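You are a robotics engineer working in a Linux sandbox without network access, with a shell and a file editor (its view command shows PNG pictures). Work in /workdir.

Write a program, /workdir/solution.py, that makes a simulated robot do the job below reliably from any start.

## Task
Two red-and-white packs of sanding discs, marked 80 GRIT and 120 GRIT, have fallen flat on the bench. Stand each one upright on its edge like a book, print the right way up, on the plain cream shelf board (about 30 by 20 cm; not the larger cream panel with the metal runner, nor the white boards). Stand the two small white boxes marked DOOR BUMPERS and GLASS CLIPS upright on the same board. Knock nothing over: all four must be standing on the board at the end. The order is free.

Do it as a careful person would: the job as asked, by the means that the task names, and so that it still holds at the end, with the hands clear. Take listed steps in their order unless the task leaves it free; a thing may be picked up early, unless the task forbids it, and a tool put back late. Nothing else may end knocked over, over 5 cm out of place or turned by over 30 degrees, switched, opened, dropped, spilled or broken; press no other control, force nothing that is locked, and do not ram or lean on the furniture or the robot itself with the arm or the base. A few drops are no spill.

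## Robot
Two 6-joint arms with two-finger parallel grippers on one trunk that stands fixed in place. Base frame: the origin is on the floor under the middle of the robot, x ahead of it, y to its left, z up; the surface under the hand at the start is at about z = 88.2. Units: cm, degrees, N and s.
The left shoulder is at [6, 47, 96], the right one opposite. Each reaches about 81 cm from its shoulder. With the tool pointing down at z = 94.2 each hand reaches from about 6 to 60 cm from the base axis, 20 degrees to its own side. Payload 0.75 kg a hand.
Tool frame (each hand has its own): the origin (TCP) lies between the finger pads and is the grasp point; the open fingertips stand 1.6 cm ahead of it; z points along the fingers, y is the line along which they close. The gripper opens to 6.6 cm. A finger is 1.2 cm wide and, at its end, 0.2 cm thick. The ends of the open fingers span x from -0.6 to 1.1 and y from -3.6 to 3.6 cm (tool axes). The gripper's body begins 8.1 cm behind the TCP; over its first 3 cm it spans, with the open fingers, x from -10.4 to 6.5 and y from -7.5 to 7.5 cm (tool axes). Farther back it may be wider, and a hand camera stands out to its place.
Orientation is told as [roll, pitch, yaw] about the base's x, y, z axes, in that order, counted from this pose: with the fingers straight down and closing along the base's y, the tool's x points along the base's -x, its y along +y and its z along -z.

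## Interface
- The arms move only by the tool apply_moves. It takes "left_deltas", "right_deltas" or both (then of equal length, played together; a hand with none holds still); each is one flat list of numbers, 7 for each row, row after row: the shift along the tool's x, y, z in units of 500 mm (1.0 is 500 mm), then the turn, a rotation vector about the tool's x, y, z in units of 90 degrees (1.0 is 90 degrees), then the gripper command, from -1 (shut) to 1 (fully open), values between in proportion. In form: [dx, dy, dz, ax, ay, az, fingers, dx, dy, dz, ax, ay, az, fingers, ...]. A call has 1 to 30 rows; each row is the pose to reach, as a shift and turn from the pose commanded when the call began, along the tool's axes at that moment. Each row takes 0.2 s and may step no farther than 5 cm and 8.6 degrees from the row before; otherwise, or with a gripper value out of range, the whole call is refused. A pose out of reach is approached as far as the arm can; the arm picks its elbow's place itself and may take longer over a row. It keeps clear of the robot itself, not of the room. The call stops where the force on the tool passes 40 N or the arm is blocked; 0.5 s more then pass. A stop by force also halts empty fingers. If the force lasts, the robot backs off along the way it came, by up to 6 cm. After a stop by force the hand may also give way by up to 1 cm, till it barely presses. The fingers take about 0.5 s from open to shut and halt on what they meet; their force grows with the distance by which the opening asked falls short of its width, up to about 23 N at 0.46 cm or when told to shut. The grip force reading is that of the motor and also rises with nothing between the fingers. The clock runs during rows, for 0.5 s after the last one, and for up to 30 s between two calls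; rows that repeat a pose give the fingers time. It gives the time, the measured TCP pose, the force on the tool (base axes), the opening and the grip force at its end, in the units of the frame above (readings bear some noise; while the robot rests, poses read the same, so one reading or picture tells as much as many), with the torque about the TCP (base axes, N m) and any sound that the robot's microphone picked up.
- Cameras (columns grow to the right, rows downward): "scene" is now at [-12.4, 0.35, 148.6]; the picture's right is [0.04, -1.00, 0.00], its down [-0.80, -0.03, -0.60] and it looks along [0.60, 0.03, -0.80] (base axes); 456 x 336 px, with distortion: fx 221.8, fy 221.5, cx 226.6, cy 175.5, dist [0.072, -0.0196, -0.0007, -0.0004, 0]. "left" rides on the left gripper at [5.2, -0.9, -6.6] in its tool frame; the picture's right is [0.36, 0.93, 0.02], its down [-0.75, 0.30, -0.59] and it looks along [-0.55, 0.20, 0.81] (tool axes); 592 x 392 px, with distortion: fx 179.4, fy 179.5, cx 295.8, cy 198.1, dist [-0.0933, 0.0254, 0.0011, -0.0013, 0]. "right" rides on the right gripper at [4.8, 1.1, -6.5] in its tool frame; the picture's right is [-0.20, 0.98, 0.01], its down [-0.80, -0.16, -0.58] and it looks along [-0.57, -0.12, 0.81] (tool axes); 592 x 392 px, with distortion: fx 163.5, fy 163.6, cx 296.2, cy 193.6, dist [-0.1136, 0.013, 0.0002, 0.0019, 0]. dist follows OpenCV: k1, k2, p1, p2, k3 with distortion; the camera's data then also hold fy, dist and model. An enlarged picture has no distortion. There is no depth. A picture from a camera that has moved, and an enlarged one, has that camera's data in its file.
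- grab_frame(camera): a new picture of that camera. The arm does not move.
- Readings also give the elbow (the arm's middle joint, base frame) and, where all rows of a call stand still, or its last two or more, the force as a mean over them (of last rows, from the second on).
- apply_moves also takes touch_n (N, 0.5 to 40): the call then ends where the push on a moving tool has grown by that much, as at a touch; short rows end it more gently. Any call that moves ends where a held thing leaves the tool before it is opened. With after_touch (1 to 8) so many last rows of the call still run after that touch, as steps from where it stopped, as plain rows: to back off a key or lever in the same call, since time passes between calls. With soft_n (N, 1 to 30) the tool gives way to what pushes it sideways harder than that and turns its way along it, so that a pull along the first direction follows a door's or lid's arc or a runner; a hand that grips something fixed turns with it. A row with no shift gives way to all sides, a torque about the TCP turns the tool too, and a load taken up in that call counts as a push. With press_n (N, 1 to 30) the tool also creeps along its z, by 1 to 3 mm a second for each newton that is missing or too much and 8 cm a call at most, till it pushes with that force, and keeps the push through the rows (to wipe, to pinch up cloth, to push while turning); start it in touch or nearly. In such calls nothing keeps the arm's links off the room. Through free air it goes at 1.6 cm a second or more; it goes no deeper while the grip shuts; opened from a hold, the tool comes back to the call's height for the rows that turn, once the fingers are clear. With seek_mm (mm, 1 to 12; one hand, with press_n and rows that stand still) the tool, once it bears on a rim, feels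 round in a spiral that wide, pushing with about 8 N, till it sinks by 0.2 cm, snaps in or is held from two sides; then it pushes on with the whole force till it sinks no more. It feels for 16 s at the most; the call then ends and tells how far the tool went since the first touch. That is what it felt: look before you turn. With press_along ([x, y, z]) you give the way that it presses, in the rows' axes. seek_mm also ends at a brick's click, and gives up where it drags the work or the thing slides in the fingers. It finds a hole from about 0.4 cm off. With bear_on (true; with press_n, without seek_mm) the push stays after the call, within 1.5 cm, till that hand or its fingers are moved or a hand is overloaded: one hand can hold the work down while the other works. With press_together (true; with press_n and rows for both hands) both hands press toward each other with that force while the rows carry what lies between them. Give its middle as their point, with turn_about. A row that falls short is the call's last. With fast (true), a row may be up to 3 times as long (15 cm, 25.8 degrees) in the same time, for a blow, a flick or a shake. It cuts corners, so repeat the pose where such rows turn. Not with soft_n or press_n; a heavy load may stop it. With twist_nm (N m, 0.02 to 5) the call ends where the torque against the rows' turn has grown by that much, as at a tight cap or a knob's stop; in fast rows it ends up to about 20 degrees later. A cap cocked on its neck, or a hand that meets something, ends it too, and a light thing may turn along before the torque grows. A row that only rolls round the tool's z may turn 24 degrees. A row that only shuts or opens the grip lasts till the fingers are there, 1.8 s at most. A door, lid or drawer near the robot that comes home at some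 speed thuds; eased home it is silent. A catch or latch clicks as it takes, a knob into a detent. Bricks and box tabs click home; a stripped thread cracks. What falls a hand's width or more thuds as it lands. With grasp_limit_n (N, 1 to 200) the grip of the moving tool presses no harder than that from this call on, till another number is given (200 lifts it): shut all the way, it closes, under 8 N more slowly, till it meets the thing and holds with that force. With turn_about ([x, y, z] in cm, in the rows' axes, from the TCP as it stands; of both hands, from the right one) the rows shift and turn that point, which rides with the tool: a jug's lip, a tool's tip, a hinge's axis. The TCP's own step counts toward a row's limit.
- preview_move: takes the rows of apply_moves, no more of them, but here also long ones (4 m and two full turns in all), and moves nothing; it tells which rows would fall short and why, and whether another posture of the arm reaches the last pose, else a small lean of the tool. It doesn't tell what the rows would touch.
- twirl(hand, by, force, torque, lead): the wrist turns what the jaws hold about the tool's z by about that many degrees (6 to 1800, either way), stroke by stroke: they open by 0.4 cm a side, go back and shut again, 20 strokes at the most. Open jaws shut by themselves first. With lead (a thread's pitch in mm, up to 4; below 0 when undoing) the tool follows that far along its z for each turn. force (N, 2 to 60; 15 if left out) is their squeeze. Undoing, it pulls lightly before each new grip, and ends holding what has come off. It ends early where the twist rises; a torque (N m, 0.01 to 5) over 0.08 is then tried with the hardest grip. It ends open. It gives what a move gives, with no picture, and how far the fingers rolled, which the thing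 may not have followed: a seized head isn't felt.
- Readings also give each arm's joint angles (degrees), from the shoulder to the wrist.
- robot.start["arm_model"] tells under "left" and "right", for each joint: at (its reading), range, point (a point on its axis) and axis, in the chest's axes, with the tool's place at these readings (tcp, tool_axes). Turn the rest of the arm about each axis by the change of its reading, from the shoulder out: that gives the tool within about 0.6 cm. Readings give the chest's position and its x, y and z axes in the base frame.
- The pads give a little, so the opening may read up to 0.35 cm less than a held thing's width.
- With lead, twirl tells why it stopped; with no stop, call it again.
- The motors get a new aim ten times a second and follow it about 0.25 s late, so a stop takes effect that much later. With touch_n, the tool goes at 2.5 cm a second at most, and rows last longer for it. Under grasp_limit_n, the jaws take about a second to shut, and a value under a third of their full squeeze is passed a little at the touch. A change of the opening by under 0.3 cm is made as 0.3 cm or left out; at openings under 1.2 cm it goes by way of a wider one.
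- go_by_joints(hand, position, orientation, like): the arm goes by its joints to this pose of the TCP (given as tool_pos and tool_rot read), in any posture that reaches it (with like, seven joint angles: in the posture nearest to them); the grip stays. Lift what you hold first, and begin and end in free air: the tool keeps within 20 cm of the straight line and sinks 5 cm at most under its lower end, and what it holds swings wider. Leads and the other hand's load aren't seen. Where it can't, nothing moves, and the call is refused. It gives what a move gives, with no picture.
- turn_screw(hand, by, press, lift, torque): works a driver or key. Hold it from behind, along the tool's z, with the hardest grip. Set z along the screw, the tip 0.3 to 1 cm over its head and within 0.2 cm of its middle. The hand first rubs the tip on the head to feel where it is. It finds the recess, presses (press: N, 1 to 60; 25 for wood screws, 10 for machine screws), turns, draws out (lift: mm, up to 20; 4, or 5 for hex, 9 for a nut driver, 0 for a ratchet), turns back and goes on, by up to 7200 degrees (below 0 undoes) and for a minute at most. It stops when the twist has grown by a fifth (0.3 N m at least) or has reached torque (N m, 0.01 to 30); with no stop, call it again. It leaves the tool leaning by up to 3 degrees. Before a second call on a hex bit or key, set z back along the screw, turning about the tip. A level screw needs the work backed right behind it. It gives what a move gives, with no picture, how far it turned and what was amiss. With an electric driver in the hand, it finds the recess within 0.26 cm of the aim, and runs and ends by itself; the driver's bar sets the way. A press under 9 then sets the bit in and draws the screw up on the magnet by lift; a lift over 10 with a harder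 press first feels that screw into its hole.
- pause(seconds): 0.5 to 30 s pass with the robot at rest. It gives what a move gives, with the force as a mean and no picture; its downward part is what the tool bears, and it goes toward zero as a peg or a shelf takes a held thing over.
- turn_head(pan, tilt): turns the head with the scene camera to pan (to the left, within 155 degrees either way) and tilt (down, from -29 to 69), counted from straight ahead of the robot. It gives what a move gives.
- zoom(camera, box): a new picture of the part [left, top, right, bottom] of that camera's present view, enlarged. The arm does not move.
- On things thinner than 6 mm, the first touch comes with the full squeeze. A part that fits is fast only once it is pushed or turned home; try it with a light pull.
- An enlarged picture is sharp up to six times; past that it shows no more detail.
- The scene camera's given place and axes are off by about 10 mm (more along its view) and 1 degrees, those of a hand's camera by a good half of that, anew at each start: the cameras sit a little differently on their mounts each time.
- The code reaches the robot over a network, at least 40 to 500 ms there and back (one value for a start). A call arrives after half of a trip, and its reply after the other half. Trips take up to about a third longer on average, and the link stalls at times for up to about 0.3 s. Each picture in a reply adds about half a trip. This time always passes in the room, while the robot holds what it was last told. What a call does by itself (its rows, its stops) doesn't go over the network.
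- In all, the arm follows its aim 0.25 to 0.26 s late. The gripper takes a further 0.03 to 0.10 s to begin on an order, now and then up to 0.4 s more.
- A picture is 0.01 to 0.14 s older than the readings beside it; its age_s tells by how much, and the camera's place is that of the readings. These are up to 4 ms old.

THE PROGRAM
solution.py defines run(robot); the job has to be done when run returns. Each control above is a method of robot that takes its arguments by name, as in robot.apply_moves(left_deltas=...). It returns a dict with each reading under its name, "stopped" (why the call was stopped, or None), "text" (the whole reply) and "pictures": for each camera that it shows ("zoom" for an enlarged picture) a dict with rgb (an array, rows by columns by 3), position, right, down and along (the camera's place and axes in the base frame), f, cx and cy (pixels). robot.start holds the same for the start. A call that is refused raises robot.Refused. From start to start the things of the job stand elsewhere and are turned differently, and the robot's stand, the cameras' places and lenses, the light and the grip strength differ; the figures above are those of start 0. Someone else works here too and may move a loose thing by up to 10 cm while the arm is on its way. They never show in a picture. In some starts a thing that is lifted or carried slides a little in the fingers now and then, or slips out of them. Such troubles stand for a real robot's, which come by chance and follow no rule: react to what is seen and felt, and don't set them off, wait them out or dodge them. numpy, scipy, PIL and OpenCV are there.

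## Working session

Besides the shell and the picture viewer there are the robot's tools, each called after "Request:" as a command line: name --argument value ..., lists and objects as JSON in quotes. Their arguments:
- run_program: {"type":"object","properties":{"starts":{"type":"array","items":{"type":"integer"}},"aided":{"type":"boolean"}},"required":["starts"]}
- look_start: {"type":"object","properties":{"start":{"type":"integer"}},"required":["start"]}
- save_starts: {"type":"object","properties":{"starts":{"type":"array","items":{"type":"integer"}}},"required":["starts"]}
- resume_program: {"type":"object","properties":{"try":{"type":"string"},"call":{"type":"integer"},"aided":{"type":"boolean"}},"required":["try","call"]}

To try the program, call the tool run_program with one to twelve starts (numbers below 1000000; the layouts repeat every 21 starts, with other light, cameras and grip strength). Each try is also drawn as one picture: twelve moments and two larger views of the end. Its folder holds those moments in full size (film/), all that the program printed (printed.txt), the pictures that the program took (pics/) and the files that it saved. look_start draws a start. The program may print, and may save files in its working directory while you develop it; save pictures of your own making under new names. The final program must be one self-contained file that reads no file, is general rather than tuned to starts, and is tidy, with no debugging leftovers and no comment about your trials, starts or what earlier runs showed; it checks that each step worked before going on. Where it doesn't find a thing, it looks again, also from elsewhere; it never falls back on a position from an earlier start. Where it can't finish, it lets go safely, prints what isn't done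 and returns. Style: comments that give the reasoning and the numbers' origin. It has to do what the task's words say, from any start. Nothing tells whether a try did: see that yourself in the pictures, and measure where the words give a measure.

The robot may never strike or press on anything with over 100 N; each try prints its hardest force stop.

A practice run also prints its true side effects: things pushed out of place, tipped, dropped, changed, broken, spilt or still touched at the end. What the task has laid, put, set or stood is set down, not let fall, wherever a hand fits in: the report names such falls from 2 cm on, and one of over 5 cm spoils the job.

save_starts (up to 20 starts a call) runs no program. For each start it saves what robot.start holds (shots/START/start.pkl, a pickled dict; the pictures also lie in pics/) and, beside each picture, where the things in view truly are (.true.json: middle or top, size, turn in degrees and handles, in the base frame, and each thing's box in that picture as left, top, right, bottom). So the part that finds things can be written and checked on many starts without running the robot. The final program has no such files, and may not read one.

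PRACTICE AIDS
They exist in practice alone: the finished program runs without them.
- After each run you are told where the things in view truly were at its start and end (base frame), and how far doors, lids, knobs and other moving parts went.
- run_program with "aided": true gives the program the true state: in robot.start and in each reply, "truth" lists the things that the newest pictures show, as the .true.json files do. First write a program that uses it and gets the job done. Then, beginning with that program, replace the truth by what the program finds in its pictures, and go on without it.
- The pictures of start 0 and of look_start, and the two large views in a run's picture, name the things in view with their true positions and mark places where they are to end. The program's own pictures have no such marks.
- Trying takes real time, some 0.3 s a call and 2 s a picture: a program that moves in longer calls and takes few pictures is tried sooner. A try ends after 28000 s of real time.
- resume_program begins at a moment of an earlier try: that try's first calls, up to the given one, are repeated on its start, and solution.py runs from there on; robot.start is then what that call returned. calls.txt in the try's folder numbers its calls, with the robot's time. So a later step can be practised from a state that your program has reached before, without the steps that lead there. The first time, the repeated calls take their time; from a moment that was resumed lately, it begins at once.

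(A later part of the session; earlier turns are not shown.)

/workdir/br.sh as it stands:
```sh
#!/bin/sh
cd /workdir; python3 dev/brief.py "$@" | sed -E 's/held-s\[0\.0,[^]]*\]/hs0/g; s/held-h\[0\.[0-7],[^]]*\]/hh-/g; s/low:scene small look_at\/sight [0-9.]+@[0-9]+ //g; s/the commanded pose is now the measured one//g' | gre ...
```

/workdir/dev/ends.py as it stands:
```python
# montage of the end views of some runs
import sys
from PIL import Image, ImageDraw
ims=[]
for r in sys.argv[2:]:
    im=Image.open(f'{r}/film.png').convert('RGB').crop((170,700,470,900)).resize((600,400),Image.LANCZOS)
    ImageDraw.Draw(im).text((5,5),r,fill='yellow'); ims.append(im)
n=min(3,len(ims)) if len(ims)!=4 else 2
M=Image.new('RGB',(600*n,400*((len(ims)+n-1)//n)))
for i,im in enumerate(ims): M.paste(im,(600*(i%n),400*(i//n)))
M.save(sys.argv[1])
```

Request:
run_program --starts '[2130,2131,2132,2133,2134,2135,2136,2137,2138,2139,2140,2141]'

```text
start 2130: the program ran to its end; ended at 350 s after 231 calls; force stops 0; side effects: none; picture: runs/033_start2130/film.png
truly, at the start (base frame, cm): sanding disc pack middle [33.3, 32.9, 88.7], turned -88.0 degrees; adjustable shelf middle [40.0, 3.0, 88.1], turned -93.0 degrees; sanding disc pack middle [35.0, -21.1, 88.7], turned -88.0 degrees; hardware kit box middle [63.0, 21.7, 92.4], turned -128.0 degrees; hardware kit box middle [54.0, -28.2, 92.4], turned -116.0 degrees
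truly, at the end (base frame, cm): sanding disc pack middle [34.1, 5.7, 95.9], turned 88.0 degrees; adjustable shelf middle [40.0, 3.0, 88.1], turned -93.0 degrees; sanding disc pack middle [38.0, -8.9, 95.9], turned -2.0 degrees; hardware kit box middle [44.0, 12.2, 94.2], turned 177.0 degrees; hardware kit box middle [44.6, 0.4, 94.2], turned -94.0 degrees; cordless drill direction switch middle [64.8, 62.0, 110.3], turned to -25.0 degrees (shut -25.0, open 25.0); slab drawer front middle [48.4, -68.6, 88.2], turned -123.0 degrees; cordless drill middle [71.8, 61.7, 100.9], turned -2.0 degrees; cabinet knob middle [59.3, -43.4, 88.7], turned -130.0 degrees; carpenter pencil middle [34.6, 86.0, 87.6], turned -88.0 degrees; bar pull middle [40.6, 86.2, 87.8], turned -88.0 degrees
truly, parts that move: cordless drill direction switch turns from -25 (shut) to 25 (open) degrees: -25 at the start, -25 to -25 on the way, -25 at the end; cordless drill trigger slides from 0 (shut) to 8 (open) mm: -0 at the start, -0 to -0 on the way, -0 at the end; toggle clamp lever turns from 0 (shut) to 80 (open) degrees: 80 at the start, 80 to 80 on the way, 80 at the end; hinge mounting plate slides from 0 (shut) to 12 (open) mm: -0 at the start, -0 to -0 on the way, -0 at the end; left runner screw slides from 0 (shut) to 12 (open) mm: 12 at the start, 12 to 12 on the way, 12 at the end; drawer runner rail slides from 0 (shut) to 12 (open) mm: -0 at the start, -0 to -0 on the way, -0 at the end; front hinge plate screw slides from 0 (shut) to 12 (open) mm: 0 at the start, 0 to 0 on the way, 0 at the end; back hinge plate screw slides from 0 (shut) to 12 (open) mm: 0 at the start, 0 to 0 on the way, 0 at the end
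Done: both packs and both boxes stand upright on the board.

start 2131: the program ran to its end; ended at 274 s after 205 calls; force stops 0; side effects: none; picture: runs/033_start2131/film.png
truly, at the start (base frame, cm): sanding disc pack middle [34.2, 33.5, 89.2], turned -77.0 degrees; adjustable shelf middle [42.8, 7.5, 88.7], turned -2.0 degrees; sanding disc pack middle [34.0, -21.0, 89.2], turned -89.0 degrees; hardware kit box middle [67.6, 30.3, 92.9], turned 19.0 degrees; hardware kit box middle [48.4, -14.0, 92.9], turned 176.0 degrees; hinge mounting plate middle [67.2, 0.8, 89.9], slid to -0.0 (shut 0.0, open 1.2)
truly, at the end (base frame, cm): sanding disc pack middle [36.8, 15.0, 96.5], turned -2.0 degrees; adjustable shelf middle [42.8, 7.5, 88.7], turned -2.0 degrees; sanding disc pack middle [47.0, 2.7, 96.5], turned -1.0 degrees; hardware kit box middle [51.0, 12.0, 94.7], turned -1.0 degrees; hardware kit box middle [32.9, 4.2, 94.7], turned -92.0 degrees; slab drawer front middle [41.0, -65.5, 88.7], turned -83.0 degrees; cordless drill direction switch middle [64.7, 62.4, 110.8], turned to -25.0 degrees (shut -25.0, open 25.0); cordless drill middle [71.7, 62.0, 101.4], turned -3.0 degrees; cordless drill trigger middle [68.9, 62.1, 102.5], slid to -0.0 (shut 0.0, open 0.8); cabinet knob middle [63.9, -54.1, 89.1], turned -97.0 degrees; cabinet knob middle [60.6, -38.4, 89.1], turned -138.0 degrees; carpenter pencil middle [34.9, 86.9, 88.1], turned -89.0 degrees; impact driver direction switch middle [70.0, -32.9, 110.8], turned to -25.0 degrees (shut -25.0, open 25.0); bar pull middle [40.9, 87.0, 88.3], turned -89.0 degrees; battery pack middle [67.3, 62.2, 90.3], turned -3.0 degrees
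truly, parts that move: hinge mounting plate slides from 0 (shut) to 12 (open) mm: -0 at the start, -0 to -0 on the way, -0 at the end; cordless drill direction switch turns from -25 (shut) to 25 (open) degrees: -25 at the start, -25 to -25 on the way, -25 at the end; impact driver direction switch turns from -25 (shut) to 25 (open) degrees: -25 at the start, -25 to -25 on the way, -25 at the end; cordless drill trigger slides from 0 (shut) to 8 (open) mm: -0 at the start, -0 to -0 on the way, -0 at the end; toggle clamp lever turns from 0 (shut) to 80 (open) degrees: 80 at the start, 80 to 80 on the way, 80 at the end; front hinge plate screw slides from 0 (shut) to 12 (open) mm: 0 at the start, 0 to 0 on the way, 0 at the end; back hinge plate screw slides from 0 (shut) to 12 (open) mm: 0 at the start, 0 to 0 on the way, 0 at the end; right dowel slides from 0 (shut) to 14 (open) mm: -0 at the start, -0 to -0 on the way, -0 at the end
Done: both packs and both boxes stand upright on the board.

start 2132: the program ran to its end; ended at 397 s after 247 calls; force stops 0; side effects: none; picture: runs/033_start2132/film.png
truly, at the start (base frame, cm): sanding disc pack middle [29.0, 15.2, 88.9], turned -93.0 degrees; adjustable shelf middle [35.1, -13.4, 88.4], turned 87.0 degrees; sanding disc pack middle [29.7, -41.2, 88.9], turned -120.0 degrees; hardware kit box middle [45.5, -36.0, 92.8], turned -92.0 degrees; hardware kit box middle [61.8, 2.7, 92.8], turned -87.0 degrees; hinge mounting plate middle [56.9, -17.8, 89.6], slid to -0.0 (shut 0.0, open 1.2); cabinet side panel middle [65.0, -22.5, 88.4], turned -89.0 degrees
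truly, at the end (base frame, cm): sanding disc pack middle [35.5, -2.9, 96.3], turned 177.0 degrees; adjustable shelf middle [35.1, -13.4, 88.4], turned 88.0 degrees; sanding disc pack middle [35.2, -23.7, 96.3], turned 178.0 degrees; hardware kit box middle [40.1, -12.7, 94.6], turned -93.0 degrees; hardware kit box middle [28.9, -14.2, 94.6], turned -92.0 degrees; impact driver direction switch middle [61.4, -53.1, 110.5], turned to -25.0 degrees (shut -25.0, open 25.0); carpenter pencil middle [34.4, 68.8, 87.8], turned 87.0 degrees; bar pull middle [40.4, 68.5, 88.0], turned -93.0 degrees; cordless drill direction switch middle [62.5, 42.4, 110.5], turned to -25.0 degrees (shut -25.0, open 25.0); impact driver middle [65.9, -52.5, 101.1], turned 7.0 degrees; cabinet knob middle [51.0, -61.9, 88.8], turned -39.0 degrees; cordless drill middle [69.5, 41.5, 101.1], turned -7.0 degrees; cabinet knob middle [54.8, -67.3, 88.8], turned -36.0 degrees; battery pack middle [64.0, -52.7, 90.0], turned 7.0 degrees; battery pack middle [63.9, 77.1, 102.5], turned -173.0 degrees; sander switch middle [60.8, 76.7, 94.0], turned to -25.0 degrees (shut -25.0, open 25.0)
truly, parts that move: hinge mounting plate slides from 0 (shut) to 12 (open) mm: -0 at the start, -0 to -0 on the way, -0 at the end; cordless drill direction switch turns from -25 (shut) to 25 (open) degrees: -25 at the start, -25 to -25 on the way, -25 at the end; sander switch turns from -25 (shut) to 25 (open) degrees: -25 at the start, -25 to -25 on the way, -25 at the end; impact driver direction switch turns from -25 (shut) to 25 (open) degrees: -25 at the start, -25 to -25 on the way, -25 at the end; impact driver trigger slides from 0 (shut) to 8 (open) mm: -0 at the start, -0 to -0 on the way, -0 at the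 end; cordless drill trigger slides from 0 (shut) to 8 (open) mm: -0 at the start, -0 to -0 on the way, -0 at the end; drawer runner rail slides from 0 (shut) to 12 (open) mm: -0 at the start, -0 to -0 on the way, -0 at the end; toggle clamp lever turns from 0 (shut) to 80 (open) degrees: 80 at the start, 80 to 80 on the way, 80 at the end
Done: both packs and both boxes stand upright on the board.

start 2133: the program ran to its end; ended at 323 s after 219 calls; force stops 0; side effects: none; picture: runs/033_start2133/film.png
truly, at the start (base frame, cm): sanding disc pack middle [29.6, 18.1, 89.3], turned -80.0 degrees; adjustable shelf middle [36.2, -7.6, 88.7], turned 91.0 degrees; sanding disc pack middle [29.3, -36.8, 89.3], turned -90.0 degrees; hardware kit box middle [44.6, -38.3, 93.5], turned -38.0 degrees; hardware kit box middle [63.5, 10.7, 93.5], turned -19.0 degrees; impact driver direction switch middle [64.6, -48.8, 110.9], turned to -25.0 degrees (shut -25.0, open 25.0); hinge mounting plate middle [66.0, -12.9, 89.9], slid to -0.0 (shut 0.0, open 1.2); impact driver middle [69.1, -48.0, 101.5], turned 10.0 degrees; impact driver trigger middle [68.7, -48.1, 102.6], slid to -0.0 (shut 0.0, open 0.8)
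truly, at the end (base frame, cm): sanding disc pack middle [34.7, 4.5, 97.1], turned 2.0 degrees; adjustable shelf middle [36.2, -7.6, 88.7], turned 91.0 degrees; sanding disc pack middle [30.6, -11.2, 97.1], turned 91.0 degrees; hardware kit box middle [40.0, -18.2, 95.3], turned 1.0 degrees; hardware kit box middle [40.5, -5.0, 95.3], turned -89.0 degrees; cordless drill direction switch middle [59.9, 46.5, 110.9], turned to -25.0 degrees (shut -25.0, open 25.0); carpenter pencil middle [29.0, 71.7, 88.2], turned -97.0 degrees; impact driver direction switch middle [64.6, -48.8, 110.9], turned to -25.0 degrees (shut -25.0, open 25.0); cordless drill middle [67.0, 46.1, 101.5], turned -4.0 degrees; bar pull middle [37.7, 75.2, 88.4], turned -63.0 degrees; cabinet knob middle [53.6, -62.8, 89.3], turned -70.0 degrees; impact driver middle [69.1, -48.0, 101.5], turned 10.0 degrees; cabinet knob middle [53.3, -74.1, 89.3], turned -87.0 degrees; battery pack middle [62.5, 46.4, 90.3], turned -4.0 degrees; battery pack middle [59.3, 81.2, 102.8], turned -170.0 degrees; sander switch middle [56.3, 80.7, 94.4], turned to -25.0 degrees (shut -25.0, open 25.0)
truly, parts that move: impact driver direction switch turns from -25 (shut) to 25 (open) degrees: -25 at the start, -25 to -25 on the way, -25 at the end; hinge mounting plate slides from 0 (shut) to 12 (open) mm: -0 at the start, -0 to -0 on the way, -0 at the end; impact driver trigger slides from 0 (shut) to 8 (open) mm: -0 at the start, -0 to -0 on the way, -0 at the end; cordless drill trigger slides from 0 (shut) to 8 (open) mm: -0 at the start, -0 to -0 on the way, -0 at the end; cordless drill direction switch turns from -25 (shut) to 25 (open) degrees: -25 at the start, -25 to -25 on the way, -25 at the end; toggle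 clamp lever turns from 0 (shut) to 80 (open) degrees: 80 at the start, 80 to 80 on the way, 80 at the end; left runner screw slides from 0 (shut) to 12 (open) mm: 12 at the start, 12 to 12 on the way, 12 at the end; front hinge plate screw slides from 0 (shut) to 12 (open) mm: 0 at the start, 0 to 0 on the way, 0 at the end
Done: both packs and both boxes stand upright on the board.

start 2134: the program ran to its end; ended at 301 s after 208 calls; force stops 0; side effects: none; picture: runs/033_start2134/film.png
truly, at the start (base frame, cm): sanding disc pack middle [27.9, 22.7, 90.2], turned -86.0 degrees; adjustable shelf middle [34.4, -2.2, 89.5], turned 91.0 degrees; sanding disc pack middle [31.6, -31.2, 90.2], turned -86.0 degrees; hardware kit box middle [46.0, -31.8, 94.2], turned 158.0 degrees; hardware kit box middle [67.5, 14.4, 94.2], turned 2.0 degrees; hinge mounting plate middle [63.0, -5.6, 90.7], slid to -0.0 (shut 0.0, open 1.2)
truly, at the end (base frame, cm): sanding disc pack middle [28.0, 1.2, 98.0], turned 91.0 degrees; adjustable shelf middle [34.4, -2.2, 89.5], turned 91.0 degrees; sanding disc pack middle [34.1, -12.9, 98.0], turned 1.0 degrees; hardware kit box middle [38.1, -1.9, 96.0], turned -104.0 degrees; hardware kit box middle [37.8, 8.8, 96.0], turned 1.0 degrees; cordless drill direction switch middle [57.0, 53.8, 111.7], turned to -25.0 degrees (shut -25.0, open 25.0); cordless drill middle [64.1, 53.8, 102.3], turned 0.0 degrees; bar pull middle [36.5, 73.8, 89.2], turned -102.0 degrees; cabinet knob middle [54.2, -52.4, 90.1], turned -106.0 degrees; battery pack middle [59.6, 53.8, 91.1], turned 0.0 degrees; slab drawer front middle [41.5, -80.6, 89.6], turned -90.0 degrees; carpenter pencil middle [23.9, 80.6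, 89.0], turned -80.0 degrees; cabinet knob middle [61.4, -63.5, 90.1], turned -47.0 degrees; impact driver middle [72.0, -39.9, 102.3], turned 14.0 degrees; battery pack middle [54.2, 88.5, 103.6], turned -166.0 degrees
truly, parts that move: hinge mounting plate slides from 0 (shut) to 12 (open) mm: -0 at the start, -0 to -0 on the way, -0 at the end; cordless drill trigger slides from 0 (shut) to 8 (open) mm: -0 at the start, -0 to -0 on the way, -0 at the end; sander switch turns from -25 (shut) to 25 (open) degrees: -25 at the start, -25 to -25 on the way, -25 at the end; impact driver direction switch turns from -25 (shut) to 25 (open) degrees: -25 at the start, -25 to -25 on the way, -25 at the end; cordless drill direction switch turns from -25 (shut) to 25 (open) degrees: -25 at the start, -25 to -25 on the way, -25 at the end; toggle clamp lever turns from 0 (shut) to 80 (open) degrees: 80 at the start, 80 to 80 on the way, 80 at the end; drawer runner rail slides from 0 (shut) to 12 (open) mm: -0 at the start, -0 to -0 on the way, -0 at the end; front hinge plate screw slides from 0 (shut) to 12 (open) mm: 0 at the start, 0 to 0 on the way, 0 at the end
Done: both packs and both boxes stand upright on the board.

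start 2135: the program ran to its end; ended at 281 s after 210 calls; force stops 0; side effects: none; picture: runs/033_start2135/film.png
truly, at the start (base frame, cm): sanding disc pack middle [31.4, 18.6, 89.5], turned -79.0 degrees; adjustable shelf middle [39.7, -9.6, 88.8], turned 179.0 degrees; sanding disc pack middle [26.1, -35.1, 89.5], turned -94.0 degrees; hardware kit box middle [46.6, -33.9, 93.3], turned 38.0 degrees; hardware kit box middle [47.4, 11.0, 93.3], turned -38.0 degrees; impact driver direction switch middle [61.1, -51.1, 111.0], turned to -25.0 degrees (shut -25.0, open 25.0); hinge mounting plate middle [63.3, -16.0, 90.1], slid to -0.0 (shut 0.0, open 1.2); impact driver middle [65.7, -50.6, 101.6], turned 6.0 degrees; impact driver trigger middle [65.3, -50.7, 102.7], slid to -0.0 (shut 0.0, open 0.8); cabinet side panel middle [70.5, -21.9, 88.8], turned -98.0 degrees; battery pack middle [63.7, -50.8, 90.4], turned 6.0 degrees
truly, at the end (base frame, cm): 
truly, parts that move: impact driver direction switch turns from -25 (shut) to 25 (open) degrees: -25 at the start, -25 to -25 on the way, -25 at the end; hinge mounting plate slides from 0 (shut) to 12 (open) mm: -0 at the start, -0 to -0 on the way, -0 at the end; impact driver trigger slides from 0 (shut) to 8 (open) mm: -0 at the start, -0 to -0 on the way, -0 at the end; cordless drill direction switch turns from -25 (shut) to 25 (open) degrees: -25 at the start, -25 to -25 on the way, -25 at the end; toggle clamp lever turns from 0 (shut) to 80 (open) degrees: 80 at the start, 80 to 80 on the way, 80 at the end; cordless drill trigger slides from 0 (shut) to 8 (open) mm: -0 at the start, -0 to -0 on the way, -0 at the end; front hinge plate screw slides from 0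 (shut) to 12 (open) mm: 0 at the start, 0 to 0 on the way, 0 at the end; back hinge plate screw slides from 0 (shut) to 12 (open) mm: 0 at the start, 0 to 0 on the way, 0 at the end
Done: both packs and both boxes stand upright on the board.

start 2136: the program ran to its end; ended at 318 s after 219 calls; force stops 0; side effects: none; picture: runs/033_start2136/film.png
truly, at the start (base frame, cm): sanding disc pack middle [38.7, 31.1, 88.7], turned -85.0 degrees; adjustable shelf middle [54.0, 5.9, 88.2], turned -85.0 degrees; sanding disc pack middle [43.5, -22.7, 88.7], turned -85.0 degrees; hardware kit box middle [64.7, -26.4, 93.3], turned 5.0 degrees; hardware kit box middle [60.5, 31.1, 93.3], turned -83.0 degrees
truly, at the end (base frame, cm): sanding disc pack middle [50.5, 17.5, 95.7], turned -175.0 degrees; adjustable shelf middle [54.0, 5.9, 88.2], turned -85.0 degrees; sanding disc pack middle [47.3, 0.2, 95.7], turned -84.0 degrees; hardware kit box middle [57.3, -3.1, 95.1], turned 5.0 degrees; hardware kit box middle [57.8, 8.7, 95.1], turned -84.0 degrees; cordless drill direction switch middle [68.1, 61.9, 110.4], turned to -25.0 degrees (shut -25.0, open 25.0); slab drawer front middle [53.2, -72.8, 88.3], turned -85.0 degrees; cordless drill middle [75.2, 62.1, 101.0], turned 1.0 degrees; carpenter pencil middle [36.6, 84.1, 87.7], turned 95.0 degrees; bar pull middle [42.6, 84.6, 87.8], turned -85.0 degrees
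truly, parts that move: cordless drill direction switch turns from -25 (shut) to 25 (open) degrees: -25 at the start, -25 to -25 on the way, -25 at the end; cordless drill trigger slides from 0 (shut) to 8 (open) mm: -0 at the start, -0 to -0 on the way, -0 at the end; impact driver direction switch turns from -25 (shut) to 25 (open) degrees: -25 at the start, -25 to -25 on the way, -25 at the end; hinge mounting plate slides from 0 (shut) to 12 (open) mm: -0 at the start, -0 to -0 on the way, -0 at the end; right runner screw slides from 0 (shut) to 12 (open) mm: 0 at the start, 0 to 0 on the way, 0 at the end; front hinge plate screw slides from 0 (shut) to 12 (open) mm: 0 at the start, 0 to 0 on the way, 0 at the end; back hinge plate screw slides from 0 (shut) to 12 (open) mm: 0 at the start, 0 to 0 on the way, 0 at the end; drawer runner rail slides from 0 (shut) to 12 (open) mm: -0 at the start, -0 to -0 on the way, -0 at the end
Done: both packs and both boxes stand upright on the board.

start 2137: the program ran to its end; ended at 356 s after 214 calls; force stops 0; side effects: none; picture: runs/033_start2137/film.png
truly, at the start (base frame, cm): sanding disc pack middle [30.6, 32.6, 88.9], turned -85.0 degrees; adjustable shelf middle [47.1, 6.6, 88.4], turned -88.0 degrees; sanding disc pack middle [35.1, -21.2, 88.9], turned -85.0 degrees; hardware kit box middle [56.9, -25.8, 92.5], turned 133.0 degrees; hardware kit box middle [51.5, 32.4, 92.5], turned 130.0 degrees; hinge mounting plate middle [67.6, 0.2, 89.6], slid to -0.0 (shut 0.0, open 1.2)
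truly, at the end (base frame, cm): 
truly, parts that move: hinge mounting plate slides from 0 (shut) to 12 (open) mm: -0 at the start, -0 to -0 on the way, -0 at the end; impact driver direction switch turns from -25 (shut) to 25 (open) degrees: -25 at the start, -25 to -25 on the way, -25 at the end; cordless drill direction switch turns from -25 (shut) to 25 (open) degrees: -25 at the start, -25 to -25 on the way, -25 at the end; right runner screw slides from 0 (shut) to 12 (open) mm: 0 at the start, 0 to 0 on the way, 0 at the end; cordless drill trigger slides from 0 (shut) to 8 (open) mm: -0 at the start, -0 to -0 on the way, -0 at the end; impact driver trigger slides from 0 (shut) to 8 (open) mm: -0 at the start, -0 to -0 on the way, -0 at the end; front hinge plate screw slides from 0 (shut) to 12 (open) mm: 0 at the start, 0 to 0 on the way, 0 at the end; drawer runner rail slides from 0 (shut) to 12 (open) mm: -0 at the start, -0 to -0 on the way, -0 at the end
Done: both packs and both boxes stand upright on the board.

start 2138: the program ran to its end; ended at 308 s after 216 calls; force stops 0; side effects: none; picture: runs/033_start2138/film.png
truly, at the start (base frame, cm): sanding disc pack middle [33.8, 32.7, 89.7], turned -87.0 degrees; adjustable shelf middle [43.5, 4.8, 89.1], turned 100.0 degrees; sanding disc pack middle [36.5, -21.2, 89.7], turned -87.0 degrees; hardware kit box middle [64.2, 21.7, 93.3], turned 117.0 degrees; hardware kit box middle [56.8, -24.7, 93.3], turned -14.0 degrees
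truly, at the end (base frame, cm): sanding disc pack middle [41.8, 15.3, 96.5], turned -170.0 degrees; adjustable shelf middle [43.5, 4.8, 89.1], turned 100.0 degrees; sanding disc pack middle [44.5, -7.5, 96.5], turned 9.0 degrees; hardware kit box middle [49.2, 5.6, 95.1], turned 100.0 degrees; hardware kit box middle [39.0, 2.6, 95.1], turned 100.0 degrees; cordless drill direction switch middle [64.3, 62.4, 111.2], turned to -25.0 degrees (shut -25.0, open 25.0); slab drawer front middle [48.6, -71.8, 89.1], turned -98.0 degrees; cordless drill middle [71.4, 62.2, 101.8], turned -1.0 degrees; battery pack middle [66.9, 62.3, 90.7], turned -1.0 degrees; cabinet knob middle [66.9, -54.1, 89.6], turned -39.0 degrees
truly, parts that move: cordless drill direction switch turns from -25 (shut) to 25 (open) degrees: -25 at the start, -25 to -25 on the way, -25 at the end; cordless drill trigger slides from 0 (shut) to 8 (open) mm: -0 at the start, -0 to -0 on the way, -0 at the end; toggle clamp lever turns from 0 (shut) to 80 (open) degrees: 80 at the start, 80 to 80 on the way, 80 at the end; hinge mounting plate slides from 0 (shut) to 12 (open) mm: -0 at the start, -0 to -0 on the way, -0 at the end; drawer runner rail slides from 0 (shut) to 12 (open) mm: -0 at the start, -0 to -0 on the way, -0 at the end; front hinge plate screw slides from 0 (shut) to 12 (open) mm: 0 at the start, 0 to 0 on the way, 0 at the end; back hinge plate screw slides from 0 (shut) to 12 (open) mm: 0 at the start, 0 to 0 on the way, 0 at the end; right dowel slides from 0 (shut) to 14 (open) mm: -0 at the start, -0 to -0 on the way, -0 at the end
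Done: both packs and both boxes stand upright on the board.

start 2139: the program ran to its end; ended at 494 s after 293 calls; force stops 0; side effects: none; picture: runs/033_start2139/film.png
truly, at the start (base frame, cm): sanding disc pack middle [31.4, 20.5, 90.4], turned -78.0 degrees; adjustable shelf middle [40.4, -8.5, 89.8], turned 94.0 degrees; sanding disc pack middle [26.4, -32.9, 90.4], turned -94.0 degrees; hardware kit box middle [45.4, -43.7, 94.4], turned 23.0 degrees; hardware kit box middle [56.3, 15.9, 94.4], turned -121.0 degrees; hinge mounting plate middle [64.1, -13.6, 91.0], slid to -0.0 (shut 0.0, open 1.2); impact driver direction switch middle [61.7, -48.7, 111.9], turned to -25.0 degrees (shut -25.0, open 25.0); impact driver middle [66.2, -48.2, 102.5], turned 6.0 degrees
truly, at the end (base frame, cm): sanding disc pack middle [40.1, -19.4, 97.5], turned -176.0 degrees; adjustable shelf middle [40.4, -8.5, 89.8], turned 94.0 degrees; sanding disc pack middle [33.9, -3.9, 97.5], turned 94.0 degrees; hardware kit box middle [45.3, -9.3, 96.2], turned 93.0 degrees; hardware kit box middle [43.2, 2.5, 96.2], turned -177.0 degrees; impact driver direction switch middle [61.7, -48.7, 111.9], turned to -25.0 degrees (shut -25.0, open 25.0); cabinet knob middle [46.6, -58.6, 90.2], turned -132.0 degrees; cordless drill direction switch middle [64.3, 46.8, 111.9], turned to -25.0 degrees (shut -25.0, open 25.0); carpenter pencil middle [36.7, 73.6, 89.2], turned 86.0 degrees; impact driver middle [66.2, -48.2, 102.5], turned 6.0 degrees; bar pull middle [42.6, 73.2, 89.4], turned -94.0 degrees; cordless drill middle [71.3, 45.8, 102.5], turned -8.0 degrees; cabinet knob middle [52.6, -73.8, 90.2], turned -147.0 degrees; slab drawer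 front middle [32.0, -83.0, 89.8], turned -112.0 degrees; cordless drill trigger middle [68.5, 46.2, 103.6], slid to -0.0 (shut 0.0, open 0.8); battery pack middle [64.3, -48.4, 91.4], turned 6.0 degrees
truly, parts that move: hinge mounting plate slides from 0 (shut) to 12 (open) mm: -0 at the start, -0 to -0 on the way, -0 at the end; impact driver direction switch turns from -25 (shut) to 25 (open) degrees: -25 at the start, -25 to -25 on the way, -25 at the end; cordless drill direction switch turns from -25 (shut) to 25 (open) degrees: -25 at the start, -25 to -25 on the way, -25 at the end; impact driver trigger slides from 0 (shut) to 8 (open) mm: -0 at the start, -0 to -0 on the way, -0 at the end; cordless drill trigger slides from 0 (shut) to 8 (open) mm: -0 at the start, -0 to -0 on the way, -0 at the end; toggle clamp lever turns from 0 (shut) to 80 (open) degrees: 80 at the start, 80 to 80 on the way, 80 at the end; front hinge plate screw slides from 0 (shut) to 12 (open) mm: 0 at the start, 0 to 0 on the way, 0 at the end; back hinge plate screw slides from 0 (shut) to 12 (open) mm: 0 at the start, 0 to 0 on the way, 0 at the end
Done: both packs and both boxes stand upright on the board.

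start 2140: the program ran to its end; ended at 350 s after 207 calls; force stops 0; side effects: none; picture: runs/033_start2140/film.png
truly, at the start (base frame, cm): sanding disc pack middle [26.7, 22.5, 89.4], turned -90.0 degrees; adjustable shelf middle [34.0, -2.0, 88.8], turned -2.0 degrees; sanding disc pack middle [26.3, -31.5, 89.4], turned -90.0 degrees; hardware kit box middle [42.9, -27.5, 93.5], turned 49.0 degrees; hardware kit box middle [46.7, 19.3, 93.5], turned 173.0 degrees; hinge mounting plate middle [62.7, -7.6, 90.1], slid to -0.0 (shut 0.0, open 1.2); impact driver middle [66.9, -43.4, 101.6], turned 10.0 degrees
truly, at the end (base frame, cm): sanding disc pack middle [29.4, 4.1, 96.9], turned -3.0 degrees; adjustable shelf middle [34.0, -2.0, 88.8], turned -2.0 degrees; sanding disc pack middle [37.8, -8.2, 96.9], turned -2.0 degrees; hardware kit box middle [23.0, -5.5, 95.3], turned 88.0 degrees; hardware kit box middle [45.3, 1.3, 95.3], turned 88.0 degrees; cordless drill direction switch middle [59.0, 51.3, 111.0], turned to -25.0 degrees (shut -25.0, open 25.0); cordless drill middle [66.1, 50.7, 101.6], turned -4.0 degrees; cabinet knob middle [48.7, -55.9, 89.4], turned -49.0 degrees; impact driver direction switch middle [62.4, -44.1, 111.0], turned to -25.0 degrees (shut -25.0, open 25.0); slab drawer front middle [35.4, -74.0, 88.9], turned -76.0 degrees; cordless drill trigger middle [63.2, 51.0, 102.7], slid to -0.0 (shut 0.0, open 0.8); carpenter pencil middle [27.0, 74.1, 88.3], turned -96.0 degrees; impact driver middle [66.9, -43.4, 101.6], turned 10.0 degrees; bar pull middle [37.0, 80.1, 88.5], turned -79.0 degrees; cabinet knob middle [53.3, -69.4, 89.4], turned -144.0 degrees; impact driver trigger middle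 [66.5, -43.4, 102.7], slid to -0.0 (shut 0.0, open 0.8)
truly, parts that move: hinge mounting plate slides from 0 (shut) to 12 (open) mm: -0 at the start, -0 to -0 on the way, -0 at the end; cordless drill direction switch turns from -25 (shut) to 25 (open) degrees: -25 at the start, -25 to -25 on the way, -25 at the end; cordless drill trigger slides from 0 (shut) to 8 (open) mm: -0 at the start, -0 to -0 on the way, -0 at the end; impact driver trigger slides from 0 (shut) to 8 (open) mm: -0 at the start, -0 to -0 on the way, -0 at the end; impact driver direction switch turns from -25 (shut) to 25 (open) degrees: -25 at the start, -25 to -25 on the way, -25 at the end; front hinge plate screw slides from 0 (shut) to 12 (open) mm: 0 at the start, 0 to 0 on the way, 0 at the end; toggle clamp lever turns from 0 (shut) to 80 (open) degrees: 80 at the start, 80 to 80 on the way, 80 at the end; left runner screw slides from 0 (shut) to 12 (open) mm: 12 at the start, 12 to 12 on the way, 12 at the end
Done: both packs and both boxes stand upright on the board.

start 2141: the program ran to its end; ended at 296 s after 206 calls; force stops 0; side effects: none; picture: runs/033_start2141/film.png
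truly, at the start (base frame, cm): sanding disc pack middle [26.3, 26.1, 89.9], turned -89.0 degrees; adjustable shelf middle [37.0, 1.5, 89.2], turned -83.0 degrees; sanding disc pack middle [26.9, -27.9, 89.9], turned -89.0 degrees; hardware kit box middle [41.6, -27.4, 93.7], turned -57.0 degrees; hardware kit box middle [51.0, 20.4, 93.7], turned -88.0 degrees; hinge mounting plate middle [62.3, -5.3, 90.4], slid to -0.0 (shut 0.0, open 1.2)
truly, at the end (base frame, cm): sanding disc pack middle [34.3, 13.3, 97.4], turned 8.0 degrees; adjustable shelf middle [37.0, 1.5, 89.2], turned -83.0 degrees; sanding disc pack middle [31.8, -3.9, 97.4], turned 98.0 degrees; hardware kit box middle [41.7, -6.7, 95.5], turned -82.0 degrees; hardware kit box middle [40.3, 4.8, 95.5], turned 9.0 degrees; cordless drill middle [64.9, 54.7, 101.9], turned -3.0 degrees; cabinet knob middle [49.9, -56.7, 89.7], turned -113.0 degrees; cabinet knob middle [50.6, -64.9, 89.7], turned -95.0 degrees; slab drawer front middle [35.3, -78.3, 89.3], turned -92.0 degrees; impact driver middle [67.4, -39.4, 101.9], turned 11.0 degrees; carpenter pencil middle [25.9, 79.6, 88.7], turned 96.0 degrees; battery pack middle [60.4, 54.9, 90.8], turned -3.0 degrees; bar pull middle [35.9, 80.6, 88.9], turned -86.0 degrees; battery pack middle [67.6, -56.9, 90.8], turned -29.0 degrees; battery pack middle [65.4, -39.8, 90.8], turned 11.0 degrees
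truly, parts that move: hinge mounting plate slides from 0 (shut) to 12 (open) mm: -0 at the start, -0 to -0 on the way, -0 at the end; cordless drill trigger slides from 0 (shut) to 8 (open) mm: -0 at the start, -0 to -0 on the way, -0 at the end; impact driver direction switch turns from -25 (shut) to 25 (open) degrees: -25 at the start, -25 to -25 on the way, -25 at the end; impact driver trigger slides from 0 (shut) to 8 (open) mm: -0 at the start, -0 to -0 on the way, -0 at the end; cordless drill direction switch turns from -25 (shut) to 25 (open) degrees: -25 at the start, -25 to -25 on the way, -25 at the end; toggle clamp lever turns from 0 (shut) to 80 (open) degrees: 80 at the start, 80 to 80 on the way, 80 at the end; right dowel slides from 0 (shut) to 14 (open) mm: -0 at the start, -0 to -0 on the way, -0 at the end; front hinge plate screw slides from 0 (shut) to 12 (open) mm: 0 at the start, 0 to 0 on the way, 0 at the end
Done: both packs and both boxes stand upright on the board.
```

```bash
cd /workdir && cp -r src src_033 && ls && ./br.sh runs/033_start2139 runs/033_start2132 | cut -c1-1500; wc -l src/*.py
```

```text
__pycache__
br.sh
dev
e1.py
e2.py
e3.py
e4.py
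e5.py
e6.py
e7.py
e8.py
final_021.py
lg.sh
log.txt
mk.sh
mkres.py
mont.py
pics
runs
shots
solution.py
src
src_013
src_015
src_016
src_018
src_019
src_020
src_021
src_023
src_025
src_032
src_033
src_old
start0
states
t1.py
t10.py
t11.py
t12.py
t13.py
t14.py
t15.py
t16.py
t17.py
t18.py
t19.py
t2.py
t20.py
t21.py
t22.py
t23.py
t24.py
t25.py
t26.py
t27.py
t28.py
t29.py
t3.py
t30.py
t31.py
t32.py
t33.py
t34.py
t35.py
t36.py
t37.py
t38.py
t39.py
t4.py
t40.py
t41.py
t42.py
t43.py
t5.py
t50.py
t51.py
t52.py
t53.py
t6.py
t7.py
t8.py
t9.py
tools.pkl
tt.py
v
== 033_start2139 push@12 low:scene small look_at/follow 0.00@30 push@34 low:scene small look_at/follow 0.00@52 | small:l,-63,c2.1@56 hs0@71 hs0@76 | small:r,-21,c0.2@94 held-h[0.8,-0.5,0.0,3.0,2.8,2.1,-0.4]@110 held-h[0.9,0.0,0.0,3.0,0.7,3.0,0.1]@115 slide@133 | pack:r,-28,c2.9@151 held-h[0.9,0.2,0.1,2.4,-0.4,-0.1,-0.1]@170 held-s[0.8,-1.0,-0.0,0.9,-0.3,0.4,0.7]@171 held-h[0.9,0.0,0.0,3.0,0.4,-0.4,-0.8]@175 held-s[0.8,-0.9,0.3,0.8,-0.5,0.4,0.7]@176 slide@193 | pack:r,14,c1.0@210 hh-@227 hs0@228 held-h[0.8,-0.1,-0.1,3.0,0.2,0.5,-0.0]@233 | pack:r,35,c0.9@255 held-h[0.9,0.1,0.1,2.8,-0.2,-0.6,-1.4]@270 held-h[0.8,-0.0,-0.0,3.0,-0.5,0.1,-0.9]@275 real 889 cpu 124
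== 033_start2132 push@12 | small:l,70,c4.1@31 held-h[0.9,-0.0,0.1,2.7,1.6,0.2,0.0]@52 replan | small:r,-7,c0.0@73 held-h[0.8,-0.1,-0.1,3.3,0.6,0.6,-0.8]@89 held-h[0.9,-0.1,-0.1,3.0,-0.0,1.1,0.1]@94 slide@123 | pack:r,7,c2.5@142 held-h[0.8,0.6,0.1,2.4,1.5,0.5,-0.6]@157 held-s[0.9,0.7,-0.7,-1.2,-1.2,-0.6,0.7]@158 replan held-h[0.8,0.1,-0.2,3.0,-0.7,-0.5,-0.3]@162 held-s[0.9,0.9,-0.5,-1.0,-0.8,-1.1,0.8]@163 slide@189 | pack:r,-28,c3.1@207 hh-@223 held-h[0.9,-0.3,0.0,2.6,1.2,2.1,-0.3]@228 hs0@229 real 705 cpu 38
  158 src/a_geometry.py
  372 src/b_vision.py
  276 src/c_arm.py
  279 src/d_bench.py
  422 src/e_plan.py
  242 src/f_job.py
 1749 total
```

```bash
cd /workdir && python3 dev/ends.py v/out.png runs/033_start2135 runs/033_start2137 && ls -la v/out.png
```

```text
-rw-r--r-- 1 agent agent 388717 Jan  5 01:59 v/out.png
```

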